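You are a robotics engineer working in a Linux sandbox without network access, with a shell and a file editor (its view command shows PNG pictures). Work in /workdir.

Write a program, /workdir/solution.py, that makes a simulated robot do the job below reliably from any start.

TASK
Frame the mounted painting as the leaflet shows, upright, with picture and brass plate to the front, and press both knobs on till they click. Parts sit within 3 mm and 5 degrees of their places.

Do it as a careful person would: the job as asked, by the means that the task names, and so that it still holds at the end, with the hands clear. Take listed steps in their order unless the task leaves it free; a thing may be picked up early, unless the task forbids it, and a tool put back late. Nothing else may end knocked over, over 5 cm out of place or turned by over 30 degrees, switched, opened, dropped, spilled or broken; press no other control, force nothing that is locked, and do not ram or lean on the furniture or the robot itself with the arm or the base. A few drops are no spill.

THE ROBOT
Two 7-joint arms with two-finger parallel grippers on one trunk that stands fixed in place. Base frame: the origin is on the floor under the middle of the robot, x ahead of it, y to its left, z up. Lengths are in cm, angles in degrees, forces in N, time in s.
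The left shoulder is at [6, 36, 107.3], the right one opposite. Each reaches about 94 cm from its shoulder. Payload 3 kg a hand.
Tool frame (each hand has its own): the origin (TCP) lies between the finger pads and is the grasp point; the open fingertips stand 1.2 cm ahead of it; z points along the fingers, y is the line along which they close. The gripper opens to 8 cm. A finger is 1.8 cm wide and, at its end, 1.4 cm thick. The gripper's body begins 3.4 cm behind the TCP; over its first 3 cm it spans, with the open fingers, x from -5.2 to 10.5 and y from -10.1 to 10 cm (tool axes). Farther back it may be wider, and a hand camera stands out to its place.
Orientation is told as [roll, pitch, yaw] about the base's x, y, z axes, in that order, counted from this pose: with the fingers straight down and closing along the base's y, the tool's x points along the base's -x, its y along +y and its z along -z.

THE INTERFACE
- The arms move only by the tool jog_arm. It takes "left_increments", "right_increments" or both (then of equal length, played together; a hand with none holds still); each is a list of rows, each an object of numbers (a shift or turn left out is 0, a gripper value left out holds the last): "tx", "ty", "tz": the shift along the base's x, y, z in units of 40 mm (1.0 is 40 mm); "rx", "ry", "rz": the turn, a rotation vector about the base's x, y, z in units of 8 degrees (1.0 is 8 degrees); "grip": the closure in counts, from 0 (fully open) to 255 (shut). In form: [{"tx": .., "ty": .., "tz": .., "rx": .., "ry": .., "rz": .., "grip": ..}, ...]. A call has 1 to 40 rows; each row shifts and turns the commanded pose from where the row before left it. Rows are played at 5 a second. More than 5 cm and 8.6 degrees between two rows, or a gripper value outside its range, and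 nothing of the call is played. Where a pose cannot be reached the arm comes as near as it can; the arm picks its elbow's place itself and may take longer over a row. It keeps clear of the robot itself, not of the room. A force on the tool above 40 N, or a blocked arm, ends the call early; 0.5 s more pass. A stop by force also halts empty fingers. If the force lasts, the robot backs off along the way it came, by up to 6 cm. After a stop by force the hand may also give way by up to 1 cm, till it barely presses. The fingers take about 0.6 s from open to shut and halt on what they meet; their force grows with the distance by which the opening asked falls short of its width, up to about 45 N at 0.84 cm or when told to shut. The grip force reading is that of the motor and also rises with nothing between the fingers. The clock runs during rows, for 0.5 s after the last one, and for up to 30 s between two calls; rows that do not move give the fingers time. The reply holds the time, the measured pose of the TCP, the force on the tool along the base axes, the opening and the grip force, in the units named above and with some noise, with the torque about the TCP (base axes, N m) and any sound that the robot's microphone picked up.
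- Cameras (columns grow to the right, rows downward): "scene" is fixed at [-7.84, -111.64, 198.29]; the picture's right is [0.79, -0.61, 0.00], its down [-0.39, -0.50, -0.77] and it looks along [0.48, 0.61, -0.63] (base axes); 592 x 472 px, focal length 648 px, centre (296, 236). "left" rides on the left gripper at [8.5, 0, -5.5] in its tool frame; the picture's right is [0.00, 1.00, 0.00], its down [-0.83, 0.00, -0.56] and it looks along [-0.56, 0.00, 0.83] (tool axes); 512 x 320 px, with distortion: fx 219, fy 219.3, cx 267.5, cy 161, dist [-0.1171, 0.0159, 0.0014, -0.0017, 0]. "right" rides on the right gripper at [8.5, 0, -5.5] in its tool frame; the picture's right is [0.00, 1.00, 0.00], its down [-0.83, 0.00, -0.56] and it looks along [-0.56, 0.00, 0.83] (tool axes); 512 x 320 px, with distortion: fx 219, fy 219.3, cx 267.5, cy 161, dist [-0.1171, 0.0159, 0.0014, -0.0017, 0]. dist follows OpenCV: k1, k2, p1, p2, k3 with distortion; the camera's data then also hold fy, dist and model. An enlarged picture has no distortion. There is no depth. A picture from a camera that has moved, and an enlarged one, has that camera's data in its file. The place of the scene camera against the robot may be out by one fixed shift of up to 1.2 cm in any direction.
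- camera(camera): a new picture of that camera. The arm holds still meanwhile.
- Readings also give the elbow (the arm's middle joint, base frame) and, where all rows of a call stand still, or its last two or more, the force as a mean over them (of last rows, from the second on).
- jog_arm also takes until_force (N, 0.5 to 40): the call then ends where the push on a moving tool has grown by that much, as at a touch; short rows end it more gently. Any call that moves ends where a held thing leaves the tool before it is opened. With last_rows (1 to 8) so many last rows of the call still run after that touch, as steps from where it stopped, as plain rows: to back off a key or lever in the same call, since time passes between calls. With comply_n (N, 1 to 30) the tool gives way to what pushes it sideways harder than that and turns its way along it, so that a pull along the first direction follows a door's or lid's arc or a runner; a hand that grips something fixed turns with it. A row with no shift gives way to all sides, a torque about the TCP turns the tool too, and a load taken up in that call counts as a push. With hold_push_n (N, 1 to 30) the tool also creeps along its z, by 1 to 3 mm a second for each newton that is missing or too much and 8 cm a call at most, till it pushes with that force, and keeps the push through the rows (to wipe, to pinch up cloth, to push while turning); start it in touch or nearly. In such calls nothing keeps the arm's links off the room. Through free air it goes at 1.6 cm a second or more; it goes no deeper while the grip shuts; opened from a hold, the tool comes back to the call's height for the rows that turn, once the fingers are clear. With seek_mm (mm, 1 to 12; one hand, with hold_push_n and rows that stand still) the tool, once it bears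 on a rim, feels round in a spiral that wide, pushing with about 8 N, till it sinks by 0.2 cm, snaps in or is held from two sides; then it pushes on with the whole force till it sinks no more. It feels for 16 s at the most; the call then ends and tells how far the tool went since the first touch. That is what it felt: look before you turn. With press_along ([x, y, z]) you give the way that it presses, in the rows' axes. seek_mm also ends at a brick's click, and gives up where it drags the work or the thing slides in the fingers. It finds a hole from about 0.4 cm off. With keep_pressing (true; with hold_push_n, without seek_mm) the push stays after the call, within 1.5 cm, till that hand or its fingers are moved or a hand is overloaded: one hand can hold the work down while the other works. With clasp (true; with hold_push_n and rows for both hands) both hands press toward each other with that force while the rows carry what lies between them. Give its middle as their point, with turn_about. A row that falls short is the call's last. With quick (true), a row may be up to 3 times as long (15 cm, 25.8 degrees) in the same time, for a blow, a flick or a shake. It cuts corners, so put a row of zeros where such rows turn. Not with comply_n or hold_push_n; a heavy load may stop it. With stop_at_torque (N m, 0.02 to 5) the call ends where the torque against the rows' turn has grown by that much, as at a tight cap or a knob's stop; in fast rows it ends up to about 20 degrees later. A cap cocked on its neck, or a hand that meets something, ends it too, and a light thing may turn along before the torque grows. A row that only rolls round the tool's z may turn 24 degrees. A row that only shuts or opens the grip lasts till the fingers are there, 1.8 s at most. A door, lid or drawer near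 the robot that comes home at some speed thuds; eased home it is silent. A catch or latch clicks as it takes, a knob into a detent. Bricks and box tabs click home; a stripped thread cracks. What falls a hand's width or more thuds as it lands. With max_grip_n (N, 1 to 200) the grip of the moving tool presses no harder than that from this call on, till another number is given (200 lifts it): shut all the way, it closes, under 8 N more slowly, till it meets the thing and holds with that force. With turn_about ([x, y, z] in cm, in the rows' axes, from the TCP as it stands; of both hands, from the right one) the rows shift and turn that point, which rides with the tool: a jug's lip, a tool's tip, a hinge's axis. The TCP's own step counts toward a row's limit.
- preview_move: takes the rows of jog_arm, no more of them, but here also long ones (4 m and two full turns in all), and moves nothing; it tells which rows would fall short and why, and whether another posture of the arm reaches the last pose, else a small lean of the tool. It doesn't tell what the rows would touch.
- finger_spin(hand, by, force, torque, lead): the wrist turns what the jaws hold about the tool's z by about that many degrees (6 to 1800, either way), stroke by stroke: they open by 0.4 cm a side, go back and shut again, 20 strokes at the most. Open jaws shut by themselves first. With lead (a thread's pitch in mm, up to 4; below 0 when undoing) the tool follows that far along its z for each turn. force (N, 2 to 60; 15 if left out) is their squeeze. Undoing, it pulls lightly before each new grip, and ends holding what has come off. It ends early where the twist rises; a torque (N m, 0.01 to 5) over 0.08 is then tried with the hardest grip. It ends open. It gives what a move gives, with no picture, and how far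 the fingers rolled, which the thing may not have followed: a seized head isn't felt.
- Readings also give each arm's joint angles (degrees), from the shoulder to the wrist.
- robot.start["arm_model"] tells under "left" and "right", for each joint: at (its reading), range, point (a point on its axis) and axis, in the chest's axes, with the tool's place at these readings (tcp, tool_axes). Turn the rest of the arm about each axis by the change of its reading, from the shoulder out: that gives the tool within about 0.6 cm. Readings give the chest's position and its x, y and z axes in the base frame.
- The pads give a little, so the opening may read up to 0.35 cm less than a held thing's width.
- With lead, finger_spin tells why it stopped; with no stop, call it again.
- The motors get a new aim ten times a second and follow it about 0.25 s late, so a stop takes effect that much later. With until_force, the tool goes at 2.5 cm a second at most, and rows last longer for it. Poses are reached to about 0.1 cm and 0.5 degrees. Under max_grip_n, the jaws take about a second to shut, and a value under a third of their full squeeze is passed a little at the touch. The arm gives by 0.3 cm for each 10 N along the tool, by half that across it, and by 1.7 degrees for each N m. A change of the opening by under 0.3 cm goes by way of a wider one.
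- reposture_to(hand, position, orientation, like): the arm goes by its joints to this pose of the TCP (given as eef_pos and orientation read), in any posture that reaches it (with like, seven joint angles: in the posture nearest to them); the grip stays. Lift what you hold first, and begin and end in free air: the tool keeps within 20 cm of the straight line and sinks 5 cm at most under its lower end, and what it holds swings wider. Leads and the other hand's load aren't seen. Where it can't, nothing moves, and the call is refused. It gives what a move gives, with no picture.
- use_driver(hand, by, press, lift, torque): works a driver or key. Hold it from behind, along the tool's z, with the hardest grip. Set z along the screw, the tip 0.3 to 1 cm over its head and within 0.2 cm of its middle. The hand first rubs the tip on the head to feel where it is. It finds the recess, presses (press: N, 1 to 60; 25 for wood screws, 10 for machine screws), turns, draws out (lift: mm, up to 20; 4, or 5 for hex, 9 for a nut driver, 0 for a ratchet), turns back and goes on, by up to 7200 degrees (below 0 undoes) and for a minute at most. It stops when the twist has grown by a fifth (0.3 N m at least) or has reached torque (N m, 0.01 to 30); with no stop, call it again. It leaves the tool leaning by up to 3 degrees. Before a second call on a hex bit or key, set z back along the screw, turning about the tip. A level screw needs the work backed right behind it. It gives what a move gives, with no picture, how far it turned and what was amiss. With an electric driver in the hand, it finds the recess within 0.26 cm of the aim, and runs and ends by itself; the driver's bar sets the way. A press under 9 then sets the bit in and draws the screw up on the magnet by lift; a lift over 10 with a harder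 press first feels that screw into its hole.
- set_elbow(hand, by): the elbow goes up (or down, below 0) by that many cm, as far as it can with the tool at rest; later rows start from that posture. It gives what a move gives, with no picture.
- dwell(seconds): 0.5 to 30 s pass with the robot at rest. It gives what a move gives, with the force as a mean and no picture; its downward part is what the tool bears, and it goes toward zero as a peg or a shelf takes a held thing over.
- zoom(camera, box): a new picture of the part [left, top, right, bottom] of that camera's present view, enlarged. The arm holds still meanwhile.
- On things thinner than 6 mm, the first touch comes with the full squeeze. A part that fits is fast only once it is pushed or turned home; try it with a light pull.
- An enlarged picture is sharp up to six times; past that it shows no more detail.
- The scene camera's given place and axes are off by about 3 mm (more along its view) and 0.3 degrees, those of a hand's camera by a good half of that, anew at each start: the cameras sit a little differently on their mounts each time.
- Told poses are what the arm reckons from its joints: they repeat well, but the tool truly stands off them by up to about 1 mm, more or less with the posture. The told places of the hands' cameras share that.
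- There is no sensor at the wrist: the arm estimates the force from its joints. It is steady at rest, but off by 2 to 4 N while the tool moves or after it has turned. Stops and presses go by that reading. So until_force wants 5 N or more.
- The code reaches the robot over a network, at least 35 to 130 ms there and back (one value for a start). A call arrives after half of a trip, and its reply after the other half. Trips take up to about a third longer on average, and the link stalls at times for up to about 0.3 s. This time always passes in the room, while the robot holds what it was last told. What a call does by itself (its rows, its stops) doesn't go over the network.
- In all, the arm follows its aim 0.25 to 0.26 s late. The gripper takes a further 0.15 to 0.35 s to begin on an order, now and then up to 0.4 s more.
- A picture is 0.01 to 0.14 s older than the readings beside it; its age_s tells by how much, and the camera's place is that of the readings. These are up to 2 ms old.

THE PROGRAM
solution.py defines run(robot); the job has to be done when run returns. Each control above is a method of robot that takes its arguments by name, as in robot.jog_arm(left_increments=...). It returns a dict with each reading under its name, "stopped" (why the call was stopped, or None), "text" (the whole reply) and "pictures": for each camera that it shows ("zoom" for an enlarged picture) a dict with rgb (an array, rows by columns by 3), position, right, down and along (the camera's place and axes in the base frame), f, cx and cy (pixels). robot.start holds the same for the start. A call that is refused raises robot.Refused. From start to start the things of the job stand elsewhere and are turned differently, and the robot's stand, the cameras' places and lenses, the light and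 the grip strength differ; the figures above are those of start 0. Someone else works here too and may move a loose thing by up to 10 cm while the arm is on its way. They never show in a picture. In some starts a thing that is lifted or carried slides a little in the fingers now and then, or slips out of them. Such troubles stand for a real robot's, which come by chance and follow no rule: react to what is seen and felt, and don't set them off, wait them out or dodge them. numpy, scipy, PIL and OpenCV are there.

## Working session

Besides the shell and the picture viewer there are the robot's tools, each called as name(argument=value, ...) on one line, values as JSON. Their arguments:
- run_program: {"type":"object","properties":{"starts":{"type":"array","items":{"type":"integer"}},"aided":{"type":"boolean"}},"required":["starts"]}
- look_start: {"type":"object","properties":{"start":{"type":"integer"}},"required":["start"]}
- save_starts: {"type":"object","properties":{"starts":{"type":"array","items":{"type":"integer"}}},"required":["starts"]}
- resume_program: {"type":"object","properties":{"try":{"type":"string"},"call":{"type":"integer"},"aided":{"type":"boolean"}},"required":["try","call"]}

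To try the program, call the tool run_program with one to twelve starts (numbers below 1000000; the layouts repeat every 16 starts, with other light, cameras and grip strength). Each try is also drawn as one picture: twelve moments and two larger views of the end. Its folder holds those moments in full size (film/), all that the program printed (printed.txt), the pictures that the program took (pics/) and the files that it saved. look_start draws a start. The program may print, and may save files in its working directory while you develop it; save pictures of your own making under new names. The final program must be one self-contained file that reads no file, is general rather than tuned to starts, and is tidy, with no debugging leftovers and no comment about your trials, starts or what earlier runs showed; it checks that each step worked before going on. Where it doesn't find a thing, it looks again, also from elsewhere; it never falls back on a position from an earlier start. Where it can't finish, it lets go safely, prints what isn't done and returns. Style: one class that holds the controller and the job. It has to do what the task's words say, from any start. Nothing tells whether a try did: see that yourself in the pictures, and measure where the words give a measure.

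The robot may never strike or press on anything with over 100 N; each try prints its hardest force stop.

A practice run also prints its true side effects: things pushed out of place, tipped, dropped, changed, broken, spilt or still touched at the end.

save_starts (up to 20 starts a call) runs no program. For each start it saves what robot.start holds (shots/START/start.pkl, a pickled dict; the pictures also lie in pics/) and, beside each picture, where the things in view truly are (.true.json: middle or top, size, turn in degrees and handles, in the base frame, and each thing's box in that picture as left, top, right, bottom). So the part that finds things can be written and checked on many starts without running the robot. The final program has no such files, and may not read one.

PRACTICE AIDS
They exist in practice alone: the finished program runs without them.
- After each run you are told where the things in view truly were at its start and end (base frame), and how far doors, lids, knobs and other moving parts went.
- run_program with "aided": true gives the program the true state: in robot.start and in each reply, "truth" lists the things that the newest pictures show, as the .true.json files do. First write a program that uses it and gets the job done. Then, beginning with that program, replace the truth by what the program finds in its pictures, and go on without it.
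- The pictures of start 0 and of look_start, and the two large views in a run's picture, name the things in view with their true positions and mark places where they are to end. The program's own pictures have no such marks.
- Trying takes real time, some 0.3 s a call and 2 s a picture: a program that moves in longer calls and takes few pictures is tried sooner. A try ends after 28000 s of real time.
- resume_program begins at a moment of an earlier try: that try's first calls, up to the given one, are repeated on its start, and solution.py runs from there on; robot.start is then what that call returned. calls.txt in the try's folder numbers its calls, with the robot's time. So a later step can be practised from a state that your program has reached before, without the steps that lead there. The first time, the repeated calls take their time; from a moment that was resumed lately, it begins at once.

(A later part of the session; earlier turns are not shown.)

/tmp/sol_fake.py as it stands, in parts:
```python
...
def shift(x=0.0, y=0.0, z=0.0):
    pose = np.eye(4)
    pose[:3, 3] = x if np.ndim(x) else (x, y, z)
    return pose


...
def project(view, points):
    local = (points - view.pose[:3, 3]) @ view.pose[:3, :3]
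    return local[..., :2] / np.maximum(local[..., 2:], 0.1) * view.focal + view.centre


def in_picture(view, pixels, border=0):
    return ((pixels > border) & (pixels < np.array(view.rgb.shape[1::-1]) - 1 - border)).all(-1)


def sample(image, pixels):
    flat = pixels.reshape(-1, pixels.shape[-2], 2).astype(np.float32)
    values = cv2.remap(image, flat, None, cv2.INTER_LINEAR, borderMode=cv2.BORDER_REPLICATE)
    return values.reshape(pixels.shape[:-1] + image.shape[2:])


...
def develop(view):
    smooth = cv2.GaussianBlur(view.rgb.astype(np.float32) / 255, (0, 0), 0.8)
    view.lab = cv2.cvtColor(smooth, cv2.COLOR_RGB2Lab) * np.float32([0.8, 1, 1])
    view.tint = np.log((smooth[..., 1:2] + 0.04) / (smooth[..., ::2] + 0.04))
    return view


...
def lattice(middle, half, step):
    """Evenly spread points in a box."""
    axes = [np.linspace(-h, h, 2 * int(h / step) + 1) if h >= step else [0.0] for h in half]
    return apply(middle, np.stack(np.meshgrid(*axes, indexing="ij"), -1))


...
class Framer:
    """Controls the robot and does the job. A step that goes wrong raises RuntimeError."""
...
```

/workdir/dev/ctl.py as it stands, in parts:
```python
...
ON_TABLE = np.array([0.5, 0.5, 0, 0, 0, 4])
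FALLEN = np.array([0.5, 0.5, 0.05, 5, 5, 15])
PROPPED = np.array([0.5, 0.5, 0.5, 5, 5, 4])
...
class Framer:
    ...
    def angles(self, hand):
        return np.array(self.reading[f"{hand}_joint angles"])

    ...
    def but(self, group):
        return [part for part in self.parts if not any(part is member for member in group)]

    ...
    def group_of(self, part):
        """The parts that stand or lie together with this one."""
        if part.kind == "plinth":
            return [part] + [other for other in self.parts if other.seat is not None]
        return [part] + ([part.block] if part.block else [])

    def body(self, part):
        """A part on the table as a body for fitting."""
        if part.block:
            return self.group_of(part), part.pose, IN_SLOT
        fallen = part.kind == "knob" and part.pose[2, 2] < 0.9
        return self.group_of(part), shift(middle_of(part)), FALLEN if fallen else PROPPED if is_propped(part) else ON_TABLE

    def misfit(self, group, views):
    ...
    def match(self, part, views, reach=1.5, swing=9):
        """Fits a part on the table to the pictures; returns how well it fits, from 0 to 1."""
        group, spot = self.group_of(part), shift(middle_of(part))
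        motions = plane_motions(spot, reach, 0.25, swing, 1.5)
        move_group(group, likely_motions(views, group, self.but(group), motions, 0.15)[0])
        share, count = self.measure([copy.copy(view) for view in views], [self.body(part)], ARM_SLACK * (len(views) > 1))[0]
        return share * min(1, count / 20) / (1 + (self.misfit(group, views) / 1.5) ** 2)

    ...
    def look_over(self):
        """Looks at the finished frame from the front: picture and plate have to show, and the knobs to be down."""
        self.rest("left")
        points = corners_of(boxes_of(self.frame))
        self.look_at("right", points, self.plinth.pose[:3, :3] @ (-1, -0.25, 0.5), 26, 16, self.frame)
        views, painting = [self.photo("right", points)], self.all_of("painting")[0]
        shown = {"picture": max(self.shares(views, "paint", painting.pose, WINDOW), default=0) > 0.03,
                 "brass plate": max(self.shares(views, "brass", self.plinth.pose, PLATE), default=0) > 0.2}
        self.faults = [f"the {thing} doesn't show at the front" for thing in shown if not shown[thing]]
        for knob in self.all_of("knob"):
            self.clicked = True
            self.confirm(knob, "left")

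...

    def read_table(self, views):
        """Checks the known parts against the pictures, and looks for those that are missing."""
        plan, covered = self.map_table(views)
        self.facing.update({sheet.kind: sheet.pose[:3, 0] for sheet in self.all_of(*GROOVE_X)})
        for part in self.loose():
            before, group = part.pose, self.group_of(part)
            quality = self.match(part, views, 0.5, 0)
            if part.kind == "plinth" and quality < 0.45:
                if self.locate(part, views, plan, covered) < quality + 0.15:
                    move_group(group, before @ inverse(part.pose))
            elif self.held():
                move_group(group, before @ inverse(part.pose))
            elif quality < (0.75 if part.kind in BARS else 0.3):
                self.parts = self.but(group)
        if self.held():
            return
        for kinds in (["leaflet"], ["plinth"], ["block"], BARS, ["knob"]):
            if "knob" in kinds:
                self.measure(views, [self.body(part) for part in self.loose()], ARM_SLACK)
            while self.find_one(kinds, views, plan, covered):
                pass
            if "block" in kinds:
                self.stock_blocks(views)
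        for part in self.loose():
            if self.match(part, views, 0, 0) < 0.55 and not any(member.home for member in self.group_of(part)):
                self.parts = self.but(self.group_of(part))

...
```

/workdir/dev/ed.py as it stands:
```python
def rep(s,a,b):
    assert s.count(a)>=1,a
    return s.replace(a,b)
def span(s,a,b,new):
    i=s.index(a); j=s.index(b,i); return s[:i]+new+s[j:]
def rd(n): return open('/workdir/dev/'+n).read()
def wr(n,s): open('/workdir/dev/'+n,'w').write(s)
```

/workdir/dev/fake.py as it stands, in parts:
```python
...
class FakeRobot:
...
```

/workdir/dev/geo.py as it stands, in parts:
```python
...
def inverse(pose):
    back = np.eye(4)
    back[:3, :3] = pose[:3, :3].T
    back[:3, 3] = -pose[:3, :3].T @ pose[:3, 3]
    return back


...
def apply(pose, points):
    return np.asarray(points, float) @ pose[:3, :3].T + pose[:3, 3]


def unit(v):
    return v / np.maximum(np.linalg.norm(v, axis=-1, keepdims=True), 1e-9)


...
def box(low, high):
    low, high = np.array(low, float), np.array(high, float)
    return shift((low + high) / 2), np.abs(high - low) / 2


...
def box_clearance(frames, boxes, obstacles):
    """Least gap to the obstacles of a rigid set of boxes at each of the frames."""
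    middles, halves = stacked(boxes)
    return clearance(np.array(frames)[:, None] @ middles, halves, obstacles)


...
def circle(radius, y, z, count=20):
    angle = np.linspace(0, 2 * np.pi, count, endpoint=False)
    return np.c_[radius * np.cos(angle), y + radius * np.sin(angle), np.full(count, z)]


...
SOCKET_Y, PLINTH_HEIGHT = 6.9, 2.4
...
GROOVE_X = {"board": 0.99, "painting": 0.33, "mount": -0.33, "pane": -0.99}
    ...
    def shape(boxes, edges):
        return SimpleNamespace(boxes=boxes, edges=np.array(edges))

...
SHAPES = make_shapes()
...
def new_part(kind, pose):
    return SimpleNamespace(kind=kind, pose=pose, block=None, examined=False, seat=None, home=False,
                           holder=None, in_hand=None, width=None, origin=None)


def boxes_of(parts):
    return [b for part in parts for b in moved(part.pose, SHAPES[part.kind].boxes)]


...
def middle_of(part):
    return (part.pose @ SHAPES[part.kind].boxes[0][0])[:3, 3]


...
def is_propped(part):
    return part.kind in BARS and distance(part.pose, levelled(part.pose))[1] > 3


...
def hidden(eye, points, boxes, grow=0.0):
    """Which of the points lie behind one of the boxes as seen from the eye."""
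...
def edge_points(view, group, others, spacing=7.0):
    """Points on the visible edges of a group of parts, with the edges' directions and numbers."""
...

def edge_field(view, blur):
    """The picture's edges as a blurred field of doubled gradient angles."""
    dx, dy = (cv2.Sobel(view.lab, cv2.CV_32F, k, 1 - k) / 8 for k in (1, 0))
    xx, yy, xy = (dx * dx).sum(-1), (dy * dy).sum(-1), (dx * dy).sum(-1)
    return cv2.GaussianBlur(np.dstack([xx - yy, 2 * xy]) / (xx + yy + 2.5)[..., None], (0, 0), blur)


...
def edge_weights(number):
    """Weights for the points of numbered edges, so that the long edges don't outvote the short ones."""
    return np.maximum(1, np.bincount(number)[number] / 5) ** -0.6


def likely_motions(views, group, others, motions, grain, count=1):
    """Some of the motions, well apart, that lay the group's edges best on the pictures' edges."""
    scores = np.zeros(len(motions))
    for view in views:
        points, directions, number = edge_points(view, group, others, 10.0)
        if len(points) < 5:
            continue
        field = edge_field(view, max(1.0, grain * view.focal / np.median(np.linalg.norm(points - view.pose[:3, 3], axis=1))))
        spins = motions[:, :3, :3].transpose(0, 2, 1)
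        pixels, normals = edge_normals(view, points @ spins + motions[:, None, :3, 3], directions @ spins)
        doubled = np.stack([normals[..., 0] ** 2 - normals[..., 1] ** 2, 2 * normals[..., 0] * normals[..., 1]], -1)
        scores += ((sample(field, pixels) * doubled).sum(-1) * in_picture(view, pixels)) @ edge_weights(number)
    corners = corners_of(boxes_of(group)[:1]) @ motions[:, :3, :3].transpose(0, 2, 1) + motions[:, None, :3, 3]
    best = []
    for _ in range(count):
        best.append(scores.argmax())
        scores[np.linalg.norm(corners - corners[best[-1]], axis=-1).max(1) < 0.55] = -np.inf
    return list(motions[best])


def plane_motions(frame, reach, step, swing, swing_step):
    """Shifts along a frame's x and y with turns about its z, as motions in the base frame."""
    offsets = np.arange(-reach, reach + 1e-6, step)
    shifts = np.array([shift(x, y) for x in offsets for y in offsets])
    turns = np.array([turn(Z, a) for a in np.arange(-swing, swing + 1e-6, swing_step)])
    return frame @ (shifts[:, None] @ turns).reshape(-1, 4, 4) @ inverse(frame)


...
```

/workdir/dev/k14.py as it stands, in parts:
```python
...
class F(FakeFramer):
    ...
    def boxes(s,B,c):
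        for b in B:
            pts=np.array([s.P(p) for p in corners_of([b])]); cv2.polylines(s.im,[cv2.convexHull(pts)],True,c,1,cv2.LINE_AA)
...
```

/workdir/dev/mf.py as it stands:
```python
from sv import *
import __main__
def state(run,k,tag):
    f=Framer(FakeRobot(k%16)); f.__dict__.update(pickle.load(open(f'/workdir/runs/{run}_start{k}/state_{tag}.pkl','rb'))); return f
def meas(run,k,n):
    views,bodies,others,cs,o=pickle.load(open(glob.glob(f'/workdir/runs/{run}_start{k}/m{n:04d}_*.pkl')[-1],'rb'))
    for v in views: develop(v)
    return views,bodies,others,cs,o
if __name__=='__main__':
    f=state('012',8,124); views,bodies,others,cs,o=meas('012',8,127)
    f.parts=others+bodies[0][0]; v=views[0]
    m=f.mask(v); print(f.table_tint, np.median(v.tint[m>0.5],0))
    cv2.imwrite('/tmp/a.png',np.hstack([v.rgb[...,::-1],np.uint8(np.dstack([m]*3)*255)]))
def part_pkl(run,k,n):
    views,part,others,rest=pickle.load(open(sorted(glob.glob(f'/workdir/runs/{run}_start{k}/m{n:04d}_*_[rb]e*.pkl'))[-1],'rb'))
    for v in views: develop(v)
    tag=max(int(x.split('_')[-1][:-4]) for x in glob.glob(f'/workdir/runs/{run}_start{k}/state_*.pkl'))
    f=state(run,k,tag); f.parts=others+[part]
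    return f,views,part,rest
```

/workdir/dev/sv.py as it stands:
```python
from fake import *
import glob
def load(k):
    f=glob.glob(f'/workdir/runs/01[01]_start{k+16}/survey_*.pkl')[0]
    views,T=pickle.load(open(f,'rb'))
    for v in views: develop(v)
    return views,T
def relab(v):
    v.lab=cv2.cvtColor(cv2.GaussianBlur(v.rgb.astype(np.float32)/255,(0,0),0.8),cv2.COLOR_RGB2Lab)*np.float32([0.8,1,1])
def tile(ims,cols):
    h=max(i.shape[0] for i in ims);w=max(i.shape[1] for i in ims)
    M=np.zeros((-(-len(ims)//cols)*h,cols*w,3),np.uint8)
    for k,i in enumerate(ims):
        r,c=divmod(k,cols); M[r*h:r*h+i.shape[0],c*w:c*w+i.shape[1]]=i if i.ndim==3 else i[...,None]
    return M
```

```bash
cd /workdir/dev; export OMP_NUM_THREADS=1 OPENBLAS_NUM_THREADS=1; cat > k18.py <<'E'
from mf import *
def load(run,k,n):
    f=Framer(FakeRobot(int(k)%16))
    views,parts,tint=pickle.load(open(f'/workdir/runs/{run}_start{k}/survey_{n}.pkl','rb'))
    for v in views: develop(v)
    f.parts,f.table_tint=parts,tint
    return f,views
def rect(v,z=75.1,x=(50,104),y=(-30,44),s=7):
    P=lattice(shift(np.mean(x),np.mean(y),z),((x[1]-x[0])/2,(y[1]-y[0])/2,0),1/s)[::-1,::-1,0]
    px=project(v,P); return sample(v.rgb,px)[...,::-1]*in_picture(v,px)[...,None]
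if __name__=='__main__':
    ims=[]
    for c in (('037',113,498),('037',120,478),('034',99,407),('021',64,430)):
        f,views=load(*c)
        ims+=[cv2.resize(v.rgb[...,::-1],(560,350)) for v in (views[0],views[1],views[2])]
    cv2.imwrite('/tmp/a.png',tile(ims,3))
E
python3 k18.py
```

```text
(no output)
```

View /tmp/a.png

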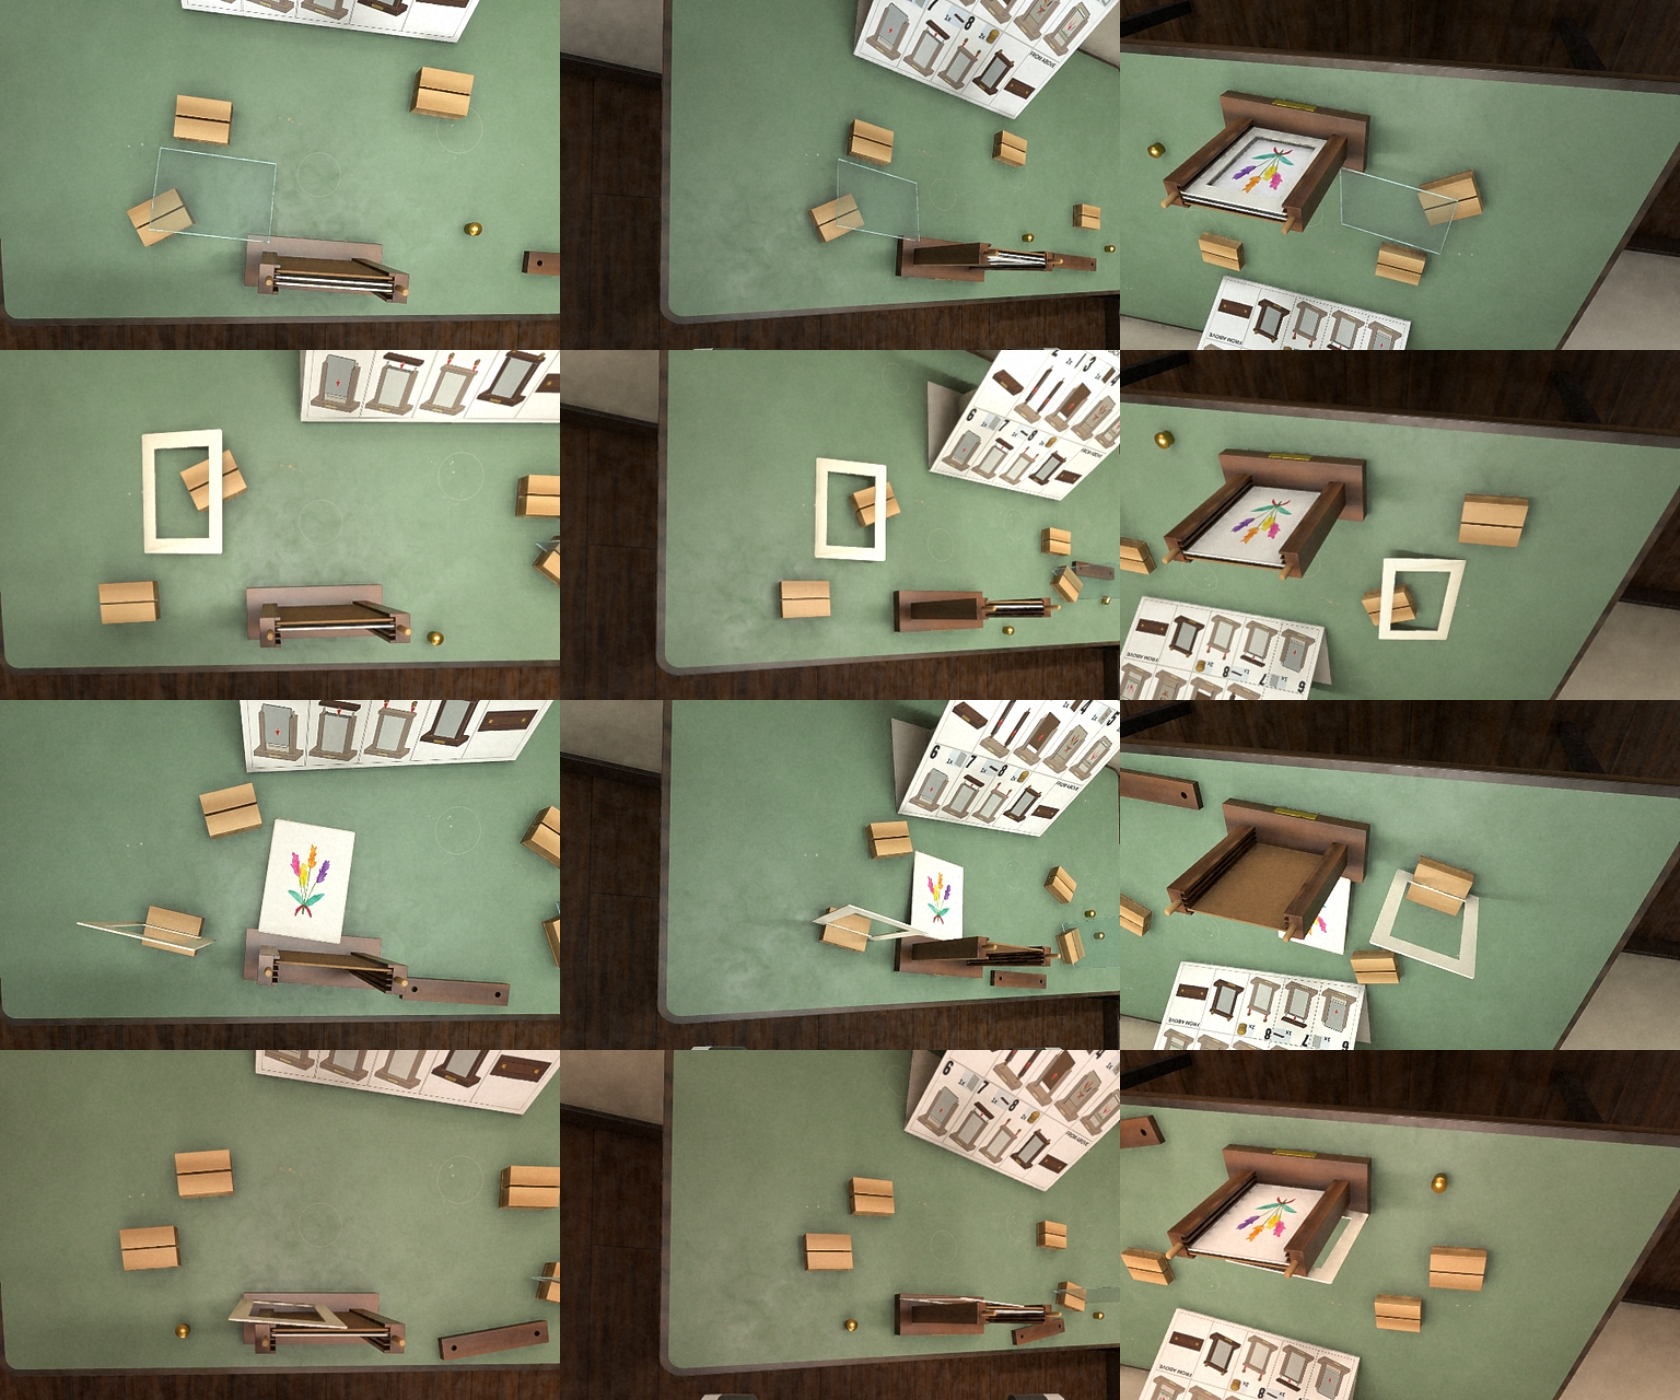

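```bash
cd /workdir/dev; export OMP_NUM_THREADS=1 OPENBLAS_NUM_THREADS=1; cat sv.py | head -20; cat ed.py; python3 - <<'E'
from ed import *
s=rd('geo.py')
s=rep(s,'''def edge_field(view, blur):
    """The picture's edges as a blurred field of doubled gradient angles."""
    dx, dy = (cv2.Sobel(view.lab, cv2.CV_32F, k, 1 - k) / 8 for k in (1, 0))
    xx, yy, xy = (dx * dx).sum(-1), (dy * dy).sum(-1), (dx * dy).sum(-1)
    return cv2.GaussianBlur(np.dstack([xx - yy, 2 * xy]) / (xx + yy + 2.5)[..., None], (0, 0), blur)
''','''def edge_field(view, blur, mask=1):
    """The picture's edges as a blurred field of doubled gradient angles."""
    dx, dy = (cv2.Sobel(view.lab, cv2.CV_32F, k, 1 - k) / 8 for k in (1, 0))
    xx, yy, xy = (dx * dx).sum(-1), (dy * dy).sum(-1), (dx * dy).sum(-1)
    return cv2.GaussianBlur(np.dstack([xx - yy, 2 * xy]) * (mask / (xx + yy + 2.5))[..., None], (0, 0), blur)


def alignment(view, field, pixels, normals):
    """How well a picture's edges agree with edges through the pixels that have the given normals."""
    doubled = np.stack([normals[..., 0] ** 2 - normals[..., 1] ** 2, 2 * normals[..., 0] * normals[..., 1]], -1)
    return (sample(field, pixels) * doubled).sum(-1) * in_picture(view, pixels)


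def silhouette(view, boxes):
    """1 where the picture shows one of the boxes, 0 elsewhere."""
    columns, rows = np.meshgrid(*(np.arange(1.5, size, 4) for size in view.rgb.shape[1::-1]))
    rays = np.c_[(np.c_[columns.ravel(), rows.ravel()] - view.centre) / view.focal, np.ones(rows.size)]
    shown = hidden(view.pose[:3, 3], apply(view.pose, 300 * rays), boxes, 0.4).reshape(rows.shape)
    return cv2.resize(np.float32(shown), view.rgb.shape[1::-1])
''')
s=rep(s,'''        doubled = np.stack([normals[..., 0] ** 2 - normals[..., 1] ** 2, 2 * normals[..., 0] * normals[..., 1]], -1)
        scores += ((sample(field, pixels) * doubled).sum(-1) * in_picture(view, pixels)) @ edge_weights(number)
''','''        scores += alignment(view, field, pixels, normals) @ edge_weights(number)
''')
s=rep(s,'''def plane_motions(''','''def likely_sheets(views, masks, low, high, random):
    """Poses of a sheet on the table, lying or leaning any way, whose outline best fits the unmasked edges."""
    def poses_of(rows):
        poses = np.tile(np.eye(4), (len(rows), 1, 1))
        poses[:, :3, :3] = Rotation.from_rotvec(rows[:, 2:5] * [1, 1, 0]).as_matrix() \\
            @ Rotation.from_euler("yz", np.c_[np.full(len(rows), np.pi / 2), rows[:, 4]]).as_matrix()
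        poses[:, :2, 3] = rows[:, :2]
        poses[:, 2, 3] = high[2] + np.abs(poses[:, 2, :3]) @ half + np.abs(rows[:, 5])
        return poses @ inverse(middle)

    def merit(view, field, corners):
        ends = project(view, corners)
        sides = (np.roll(ends, -1, 1) - ends)[:, :, None]
        pixels = ends[:, :, None] + np.linspace(0.1, 0.9, 5)[:, None] * sides
        return np.sqrt(np.maximum(alignment(view, field, pixels, unit(sides[..., ::-1] * [-1, 1])).mean(2), 0)).sum(1)

    middle, half = SHAPES["pane"].boxes[0]
    outline = apply(middle, half * [(0, -1, -1), (0, 1, -1), (0, 1, 1), (0, -1, 1)])
    rows = random.uniform((*low[:2], -1, -1, 0, 0), (*high[:2], 1, 1, np.pi, 1), (80000, 6))
    rows[:, [2, 3, 5]] *= random.choice([0.15, 0.3, 1.5], (len(rows), 1))
    for grain, kept in ((1.6, 1000), (1.2, 400), (0.9, 200), (0.6, 100), (0.45, 60), (0.3, 30), (0.2, 15), (0.15, 6)):
        fields = [edge_field(view, grain * view.focal / 50, mask) for view, mask in zip(views, masks)]
        scores = []
        for poses in np.array_split(poses_of(rows.reshape(-1, 6)), 20):
            corners = outline @ poses[:, :3, :3].transpose(0, 2, 1) + poses[:, None, :3, 3]
            scores.append(sum(merit(view, field, corners) for view, field in zip(views, fields)))
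        scores = np.concatenate(scores).reshape(len(rows), -1)
        best = rows.reshape(len(rows), -1, 6)[np.arange(len(rows)), scores.argmax(1)][np.argsort(-scores.max(1))[:kept]]
        rows = best[:, None] + random.normal(0, grain * np.array([0.6, 0.6, 0.1, 0.1, 0.07, 0.4]), (kept, 20000 // kept, 6))
    return poses_of(best)


def plane_motions(''')
wr('geo.py',s)
s=rd('ctl.py')
s=rep(s,'''    def read_table(self, views):
''','''    def find_fallen(self, kind, views):
        """Adds a missing sheet if the pictures show it lying or leaning somewhere."""
        sheet, trials = new_part(kind, np.eye(4)), []
        masks = [silhouette(view, [box(self.table_low + 2, self.table_high - (2, 2, 0.4))])
                 * (1 - silhouette(view, boxes_of(self.parts) + view.robot)) for view in views]
        for pose in likely_sheets(views, masks, self.table_low, np.minimum(self.table_high, 105), self.random):
            sheet.pose = pose
            trials.append((self.match(sheet, views, 0.25, 1.5), sheet.pose))
        quality, sheet.pose = max(trials, key=lambda trial: trial[0])
        print([round(t[0],2) for t in trials])
        if quality > 0.55:
            self.parts.append(sheet)

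    def read_table(self, views):
''')
s=rep(s,'''        fallen = part.kind == "knob" and part.pose[2, 2] < 0.9
        return self.group_of(part), shift(middle_of(part)), FALLEN if fallen else PROPPED if is_propped(part) else ON_TABLE
''','''        slack = PROPPED if is_propped(part) or part.kind in GROOVE_X else ON_TABLE
        return self.group_of(part), shift(middle_of(part)), FALLEN if part.kind == "knob" and part.pose[2, 2] < 0.9 else slack
''')
wr('ctl.py',s)
E
cat > k19.py <<'E'
from k18 import *
ims=[]
for c,kind in ((('037',113,498),'pane'),(('037',120,478),'mount'),(('034',99,407),'painting'),(('021',64,430),'mount')):
    f,views=load(*c); f.table_low[:2]=(53.5,-85)
    ps=f.parts
    for seed in range(3):
        f.parts=list(ps); f.random=np.random.default_rng(seed); t=time.process_time()
        f.find_fallen(kind,views); p=f.parts[-1]
        print(c,p.kind,middle_of(p),p.pose[:3,0],round(time.process_time()-t,1))
    for w in views[:3]:
        im=w.rgb[:,:,::-1].copy()
        for u in project(w,edge_points(w,[p],f.but([p]),6.)[0]): cv2.circle(im,(int(u[0]*8),int(u[1]*8)),8,(255,0,255),-1,cv2.LINE_AA,3)
        ims.append(cv2.resize(im,(480,300)))
cv2.imwrite('/tmp/a.png',tile(ims,3))
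E
python3 k19.py
```

```text
from fake import *
import glob
def load(k):
    f=glob.glob(f'/workdir/runs/01[01]_start{k+16}/survey_*.pkl')[0]
    views,T=pickle.load(open(f,'rb'))
    for v in views: develop(v)
    return views,T
def relab(v):
    v.lab=cv2.cvtColor(cv2.GaussianBlur(v.rgb.astype(np.float32)/255,(0,0),0.8),cv2.COLOR_RGB2Lab)*np.float32([0.8,1,1])
def tile(ims,cols):
    h=max(i.shape[0] for i in ims);w=max(i.shape[1] for i in ims)
    M=np.zeros((-(-len(ims)//cols)*h,cols*w,3),np.uint8)
    for k,i in enumerate(ims):
        r,c=divmod(k,cols); M[r*h:r*h+i.shape[0],c*w:c*w+i.shape[1]]=i if i.ndim==3 else i[...,None]
    return M
def rep(s,a,b):
    assert s.count(a)>=1,a
    return s.replace(a,b)
def span(s,a,b,new):
    i=s.index(a); j=s.index(b,i); return s[:i]+new+s[j:]
def rd(n): return open('/workdir/dev/'+n).read()
def wr(n,s): open('/workdir/dev/'+n,'w').write(s)
[np.float64(1.0), np.float64(1.0), np.float64(1.0), np.float64(1.0), np.float64(1.0), np.float64(1.0)]
('037', 113, 498) pane [75.01  8.34 77.48] [-0.19  0.11 -0.98] 4.0
[np.float64(1.0), np.float64(1.0), np.float64(1.0), np.float64(1.0), np.float64(1.0), np.float64(1.0)]
('037', 113, 498) pane [75.01  8.34 77.48] [-0.19  0.11 -0.98] 3.9
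[np.float64(1.0), np.float64(1.0), np.float64(1.0), np.float64(1.0), np.float64(1.0), np.float64(1.0)]
('037', 113, 498) pane [75.01  8.34 77.48] [-0.19  0.11 -0.98] 4.0
[np.float64(1.0), np.float64(1.0), np.float64(1.0), np.float64(1.0), np.float64(1.0), np.float64(1.0)]
('037', 120, 478) mount [82.67 13.7  76.51] [-0.01 -0.25 -0.97] 3.9
[np.float64(1.0), np.float64(1.0), np.float64(1.0), np.float64(1.0), np.float64(1.0), np.float64(1.0)]
('037', 120, 478) mount [82.66 13.7  76.51] [-0.01 -0.25 -0.97] 3.8
[np.float64(1.0), np.float64(1.0), np.float64(1.0), np.float64(1.0), np.float64(1.0), np.float64(1.0)]
('037', 120, 478) mount [82.67 13.7  76.51] [-0.01 -0.25 -0.97] 3.8
[np.float64(1.0), np.float64(1.0), np.float64(1.0), np.float64(1.0), np.float64(1.0), np.float64(1.0)]
('034', 99, 407) painting [77.51 -5.64 76.26] [-0.14  0.01 -0.99] 3.7
[np.float64(1.0), np.float64(1.0), np.float64(1.0), np.float64(1.0), np.float64(1.0), np.float64(1.0)]
('034', 99, 407) painting [77.51 -5.65 76.26] [-0.14  0.01 -0.99] 3.7
[np.float64(1.0), np.float64(1.0), np.float64(1.0), np.float64(1.0), np.float64(1.0), np.float64(1.0)]
('034', 99, 407) painting [77.51 -5.65 76.26] [-0.14  0.01 -0.99] 4.0
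[np.float64(0.44), np.float64(0.42), np.float64(0.44), np.float64(0.45), np.float64(0.45), np.float64(0.44)]
('021', 64, 430) painting [64.26 -5.92 86.22] [ 1.   -0.01  0.  ] 4.0
[np.float64(0.46), np.float64(0.41), np.float64(0.49), np.float64(0.43), np.float64(0.48), np.float64(0.54)]
('021', 64, 430) painting [64.26 -5.92 86.22] [ 1.   -0.01  0.  ] 3.9
[np.float64(0.48), np.float64(0.53), np.float64(0.42), np.float64(0.52), np.float64(0.43), np.float64(0.56)]
('021', 64, 430) mount [ 57.6  -30.39  82.32] [-0.97  0.01  0.25] 4.1
```

```bash
cd /workdir/dev; export OMP_NUM_THREADS=1 OPENBLAS_NUM_THREADS=1; python3 - <<'E'
from ed import *
s=rd('geo.py')
s=span(s,'''    rows = random.uniform((*low[:2], -1''','''    for grain, kept''','''    x, y, yaw, share = random.uniform((*low[:2], 0, 0), (*high[:2], np.pi, 1), (100000, 4)).T
    tilt, steep = np.where(share < 0.6, share / 2, share * 3 - 1.45), share >= 0.6
    heading = yaw + np.pi / 2 * random.integers(4, size=len(x)) + ~steep * random.uniform(0, np.pi, len(x))
    rows = np.c_[x, y, tilt * np.cos(heading), tilt * np.sin(heading), yaw, random.choice([0, 0, PLINTH_HEIGHT], len(x))]
''')
wr('geo.py',s)
s=rd('ctl.py')
s=rep(s,"        if quality > 0.55:\n            self.parts.append(sheet)","        if quality > 0.7:\n            self.parts.append(sheet)")
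s=rep(s,"print([round(t[0],2) for t in trials])","print([round(float(t[0]),2) for t in trials])")
wr('ctl.py',s)
E
python3 k19.py
```

```text
[1.0, 1.0, 1.0, 1.0, 1.0, 1.0]
('037', 113, 498) pane [75.01  8.34 77.48] [-0.19  0.11 -0.98] 4.8
[1.0, 1.0, 1.0, 1.0, 1.0, 1.0]
('037', 113, 498) pane [75.01  8.34 77.48] [-0.19  0.11 -0.98] 4.7
[1.0, 1.0, 1.0, 1.0, 1.0, 1.0]
('037', 113, 498) pane [75.01  8.34 77.48] [-0.19  0.11 -0.98] 4.7
[1.0, 1.0, 1.0, 1.0, 1.0, 1.0]
('037', 120, 478) mount [82.66 13.7  76.51] [-0.01 -0.25 -0.97] 4.7
[1.0, 1.0, 1.0, 1.0, 1.0, 1.0]
('037', 120, 478) mount [82.67 13.7  76.51] [-0.01 -0.25 -0.97] 4.8
[1.0, 1.0, 1.0, 1.0, 1.0, 1.0]
('037', 120, 478) mount [82.66 13.7  76.51] [-0.01 -0.25 -0.97] 4.6
[1.0, 1.0, 1.0, 1.0, 1.0, 1.0]
('034', 99, 407) painting [77.51 -5.65 76.26] [-0.14  0.01 -0.99] 4.6
[1.0, 1.0, 1.0, 1.0, 1.0, 1.0]
('034', 99, 407) painting [77.51 -5.64 76.26] [-0.14  0.01 -0.99] 4.5
[1.0, 1.0, 1.0, 1.0, 1.0, 1.0]
('034', 99, 407) painting [77.51 -5.64 76.26] [-0.14  0.01 -0.99] 4.4
[0.45, 0.42, 0.45, 0.51, 0.5, 0.42]
('021', 64, 430) painting [64.26 -5.92 86.22] [ 1.   -0.01  0.  ] 4.6
[0.45, 0.45, 0.51, 0.45, 0.41, 0.44]
('021', 64, 430) painting [64.26 -5.92 86.22] [ 1.   -0.01  0.  ] 4.7
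[0.5, 0.5, 0.43, 0.49, 0.45, 0.44]
('021', 64, 430) painting [64.26 -5.92 86.22] [ 1.   -0.01  0.  ] 4.7
```

View /tmp/a.png

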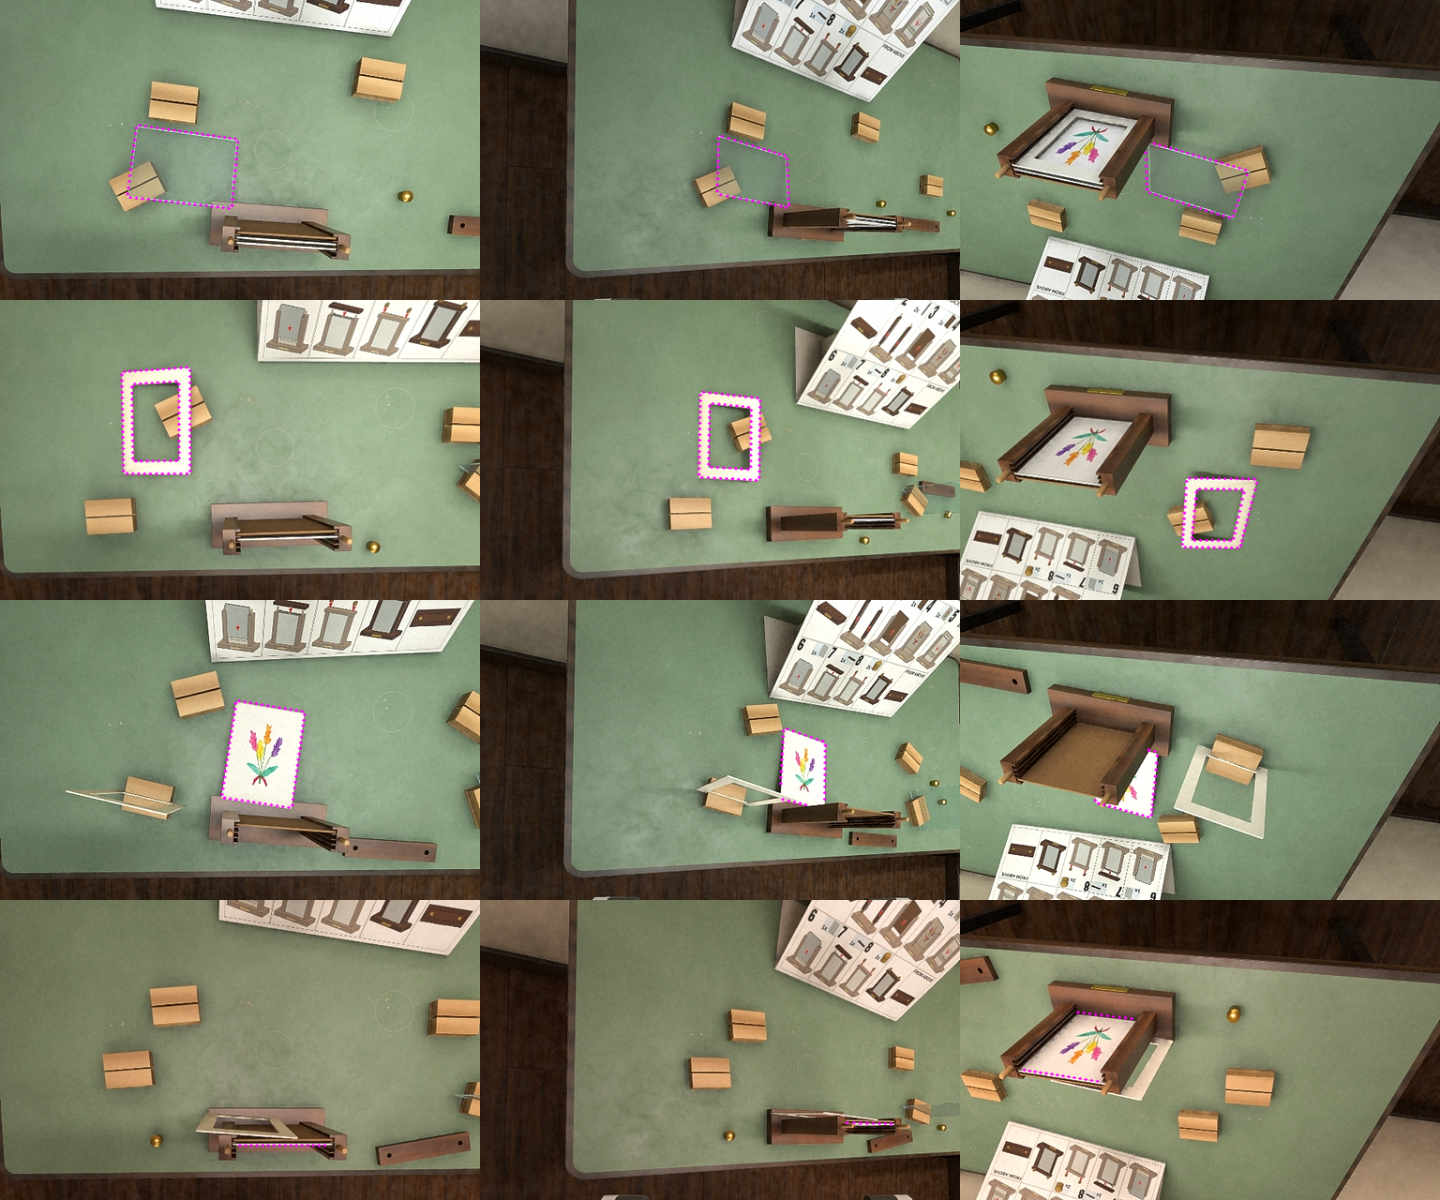

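```bash
cd /workdir/dev; export OMP_NUM_THREADS=1 OPENBLAS_NUM_THREADS=1; python3 - <<'E'
from ed import *
s=rd('ctl.py')
s=span(s,'''        sheet, trials = new_part(kind, np.eye(4)), []
        masks''','''    def read_table''','''        sheet, middle = new_part(kind, np.eye(4)), middle_of(self.plinth)
        table = [box(self.table_low + 2, self.table_high - (2, 2, 0.4))]
        for low, high, masked in ((self.table_low, (105, self.table_high[1]), self.parts),
                                  (middle - 12, middle + 12, self.but(self.frame))):
            masks = [silhouette(view, table) * (1 - silhouette(view, boxes_of(masked) + view.robot)) for view in views]
            for view, mask in zip(views, masks):
                for pixel in project(view, edge_points(view, self.frame, [], 2.0)[0]):
                    cv2.circle(mask, pixel.round().astype(int).tolist(), 3, 0, -1)
            trials = []
            for sheet.pose in likely_sheets(views, masks, low, high, self.table_high[2], boxes_of(self.parts), self.random):
                trials.append((self.match(sheet, views, 0.25, 1.5), sheet.pose))
            quality, sheet.pose = max(trials, key=lambda trial: trial[0])
            print([round(float(t[0]),2) for t in trials],middle_of(sheet))
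            if quality > 0.7:
                self.parts.append(sheet)
                return

''')
wr('ctl.py',s)
s=rd('geo.py')
s=rep(s,"def likely_sheets(views, masks, low, high, random):","def likely_sheets(views, masks, low, high, ground, solid, random):")
s=rep(s,"poses[:, 2, 3] = high[2] + ","poses[:, 2, 3] = ground + ")
s=rep(s,"""            scores.append(sum(merit(view, field, corners) for view, field in zip(views, fields)))
""","""            scores.append(sum(merit(view, field, corners) for view, field in zip(views, fields)))
""")
s=rep(s,"""        best = rows.reshape(len(rows), -1, 6)[np.arange(len(rows)), scores.argmax(1)][np.argsort(-scores.max(1))[:kept]]
""","""        best = rows.reshape(len(rows), -1, 6)[np.arange(len(rows)), scores.argmax(1)][np.argsort(-scores.max(1))[:8 * kept]]
        sunk = box_clearance(poses_of(best), [(middle, half)], solid) < -0.3 - grain / 2
        best = best[np.argsort(sunk, kind="stable")[:kept]]
""")
wr('geo.py',s)
E
python3 k19.py
```

```text
[1.0, 1.0, 1.0, 1.0, 1.0, 1.0] [75.01  8.34 77.48]
('037', 113, 498) pane [75.01  8.34 77.48] [-0.19  0.11 -0.98] 4.9
[1.0, 1.0, 1.0, 1.0, 1.0, 1.0] [75.01  8.34 77.48]
('037', 113, 498) pane [75.01  8.34 77.48] [-0.19  0.11 -0.98] 4.9
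[1.0, 1.0, 1.0, 1.0, 1.0, 1.0] [75.01  8.34 77.48]
('037', 113, 498) pane [75.01  8.34 77.48] [-0.19  0.11 -0.98] 4.5
[1.0, 1.0, 1.0, 1.0, 1.0, 0.49] [82.65 13.69 76.53]
('037', 120, 478) mount [82.65 13.69 76.53] [-0.01 -0.25 -0.97] 4.6
[1.0, 1.0, 1.0, 1.0, 1.0, 0.51] [82.65 13.69 76.53]
('037', 120, 478) mount [82.65 13.69 76.53] [-0.01 -0.25 -0.97] 4.5
[1.0, 1.0, 1.0, 1.0, 1.0, 0.51] [82.66 13.69 76.52]
('037', 120, 478) mount [82.66 13.69 76.52] [-0.01 -0.25 -0.97] 4.6
[1.0, 1.0, 1.0, 1.0, 1.0, 1.0] [77.51 -5.64 76.26]
('034', 99, 407) painting [77.51 -5.64 76.26] [-0.14  0.01 -0.99] 4.5
[1.0, 1.0, 1.0, 1.0, 1.0, 1.0] [77.51 -5.65 76.26]
('034', 99, 407) painting [77.51 -5.65 76.26] [-0.14  0.01 -0.99] 4.2
[1.0, 1.0, 1.0, 1.0, 1.0, 1.0] [77.51 -5.64 76.26]
('034', 99, 407) painting [77.51 -5.64 76.26] [-0.14  0.01 -0.99] 4.1
[0.42, 0.44, 0.49, 0.43, 0.44, 0.46] [ 57.29 -17.65  81.96]
[0.97, 0.89, 0.45, 0.46, 0.47, 0.47] [65.94 -1.45 85.96]
('021', 64, 430) mount [65.94 -1.45 85.96] [-1.    0.08 -0.05] 8.1
[0.48, 0.41, 0.51, 0.47, 0.46, 0.36] [ 57.58 -26.71  82.55]
[0.99, 0.5, 0.85, 0.5, 0.44, 0.48] [66.12 -1.38 85.97]
('021', 64, 430) mount [66.12 -1.38 85.97] [-1.    0.08 -0.05] 8.2
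[0.43, 0.42, 0.49, 0.41, 0.46, 0.41] [ 57.28 -17.65  82.09]
[0.49, 0.48, 0.5, 0.47, 0.47, 0.48] [ 57.25 -17.61  81.62]
('021', 64, 430) painting [64.26 -5.92 86.22] [ 1.   -0.01  0.  ] 8.1
```

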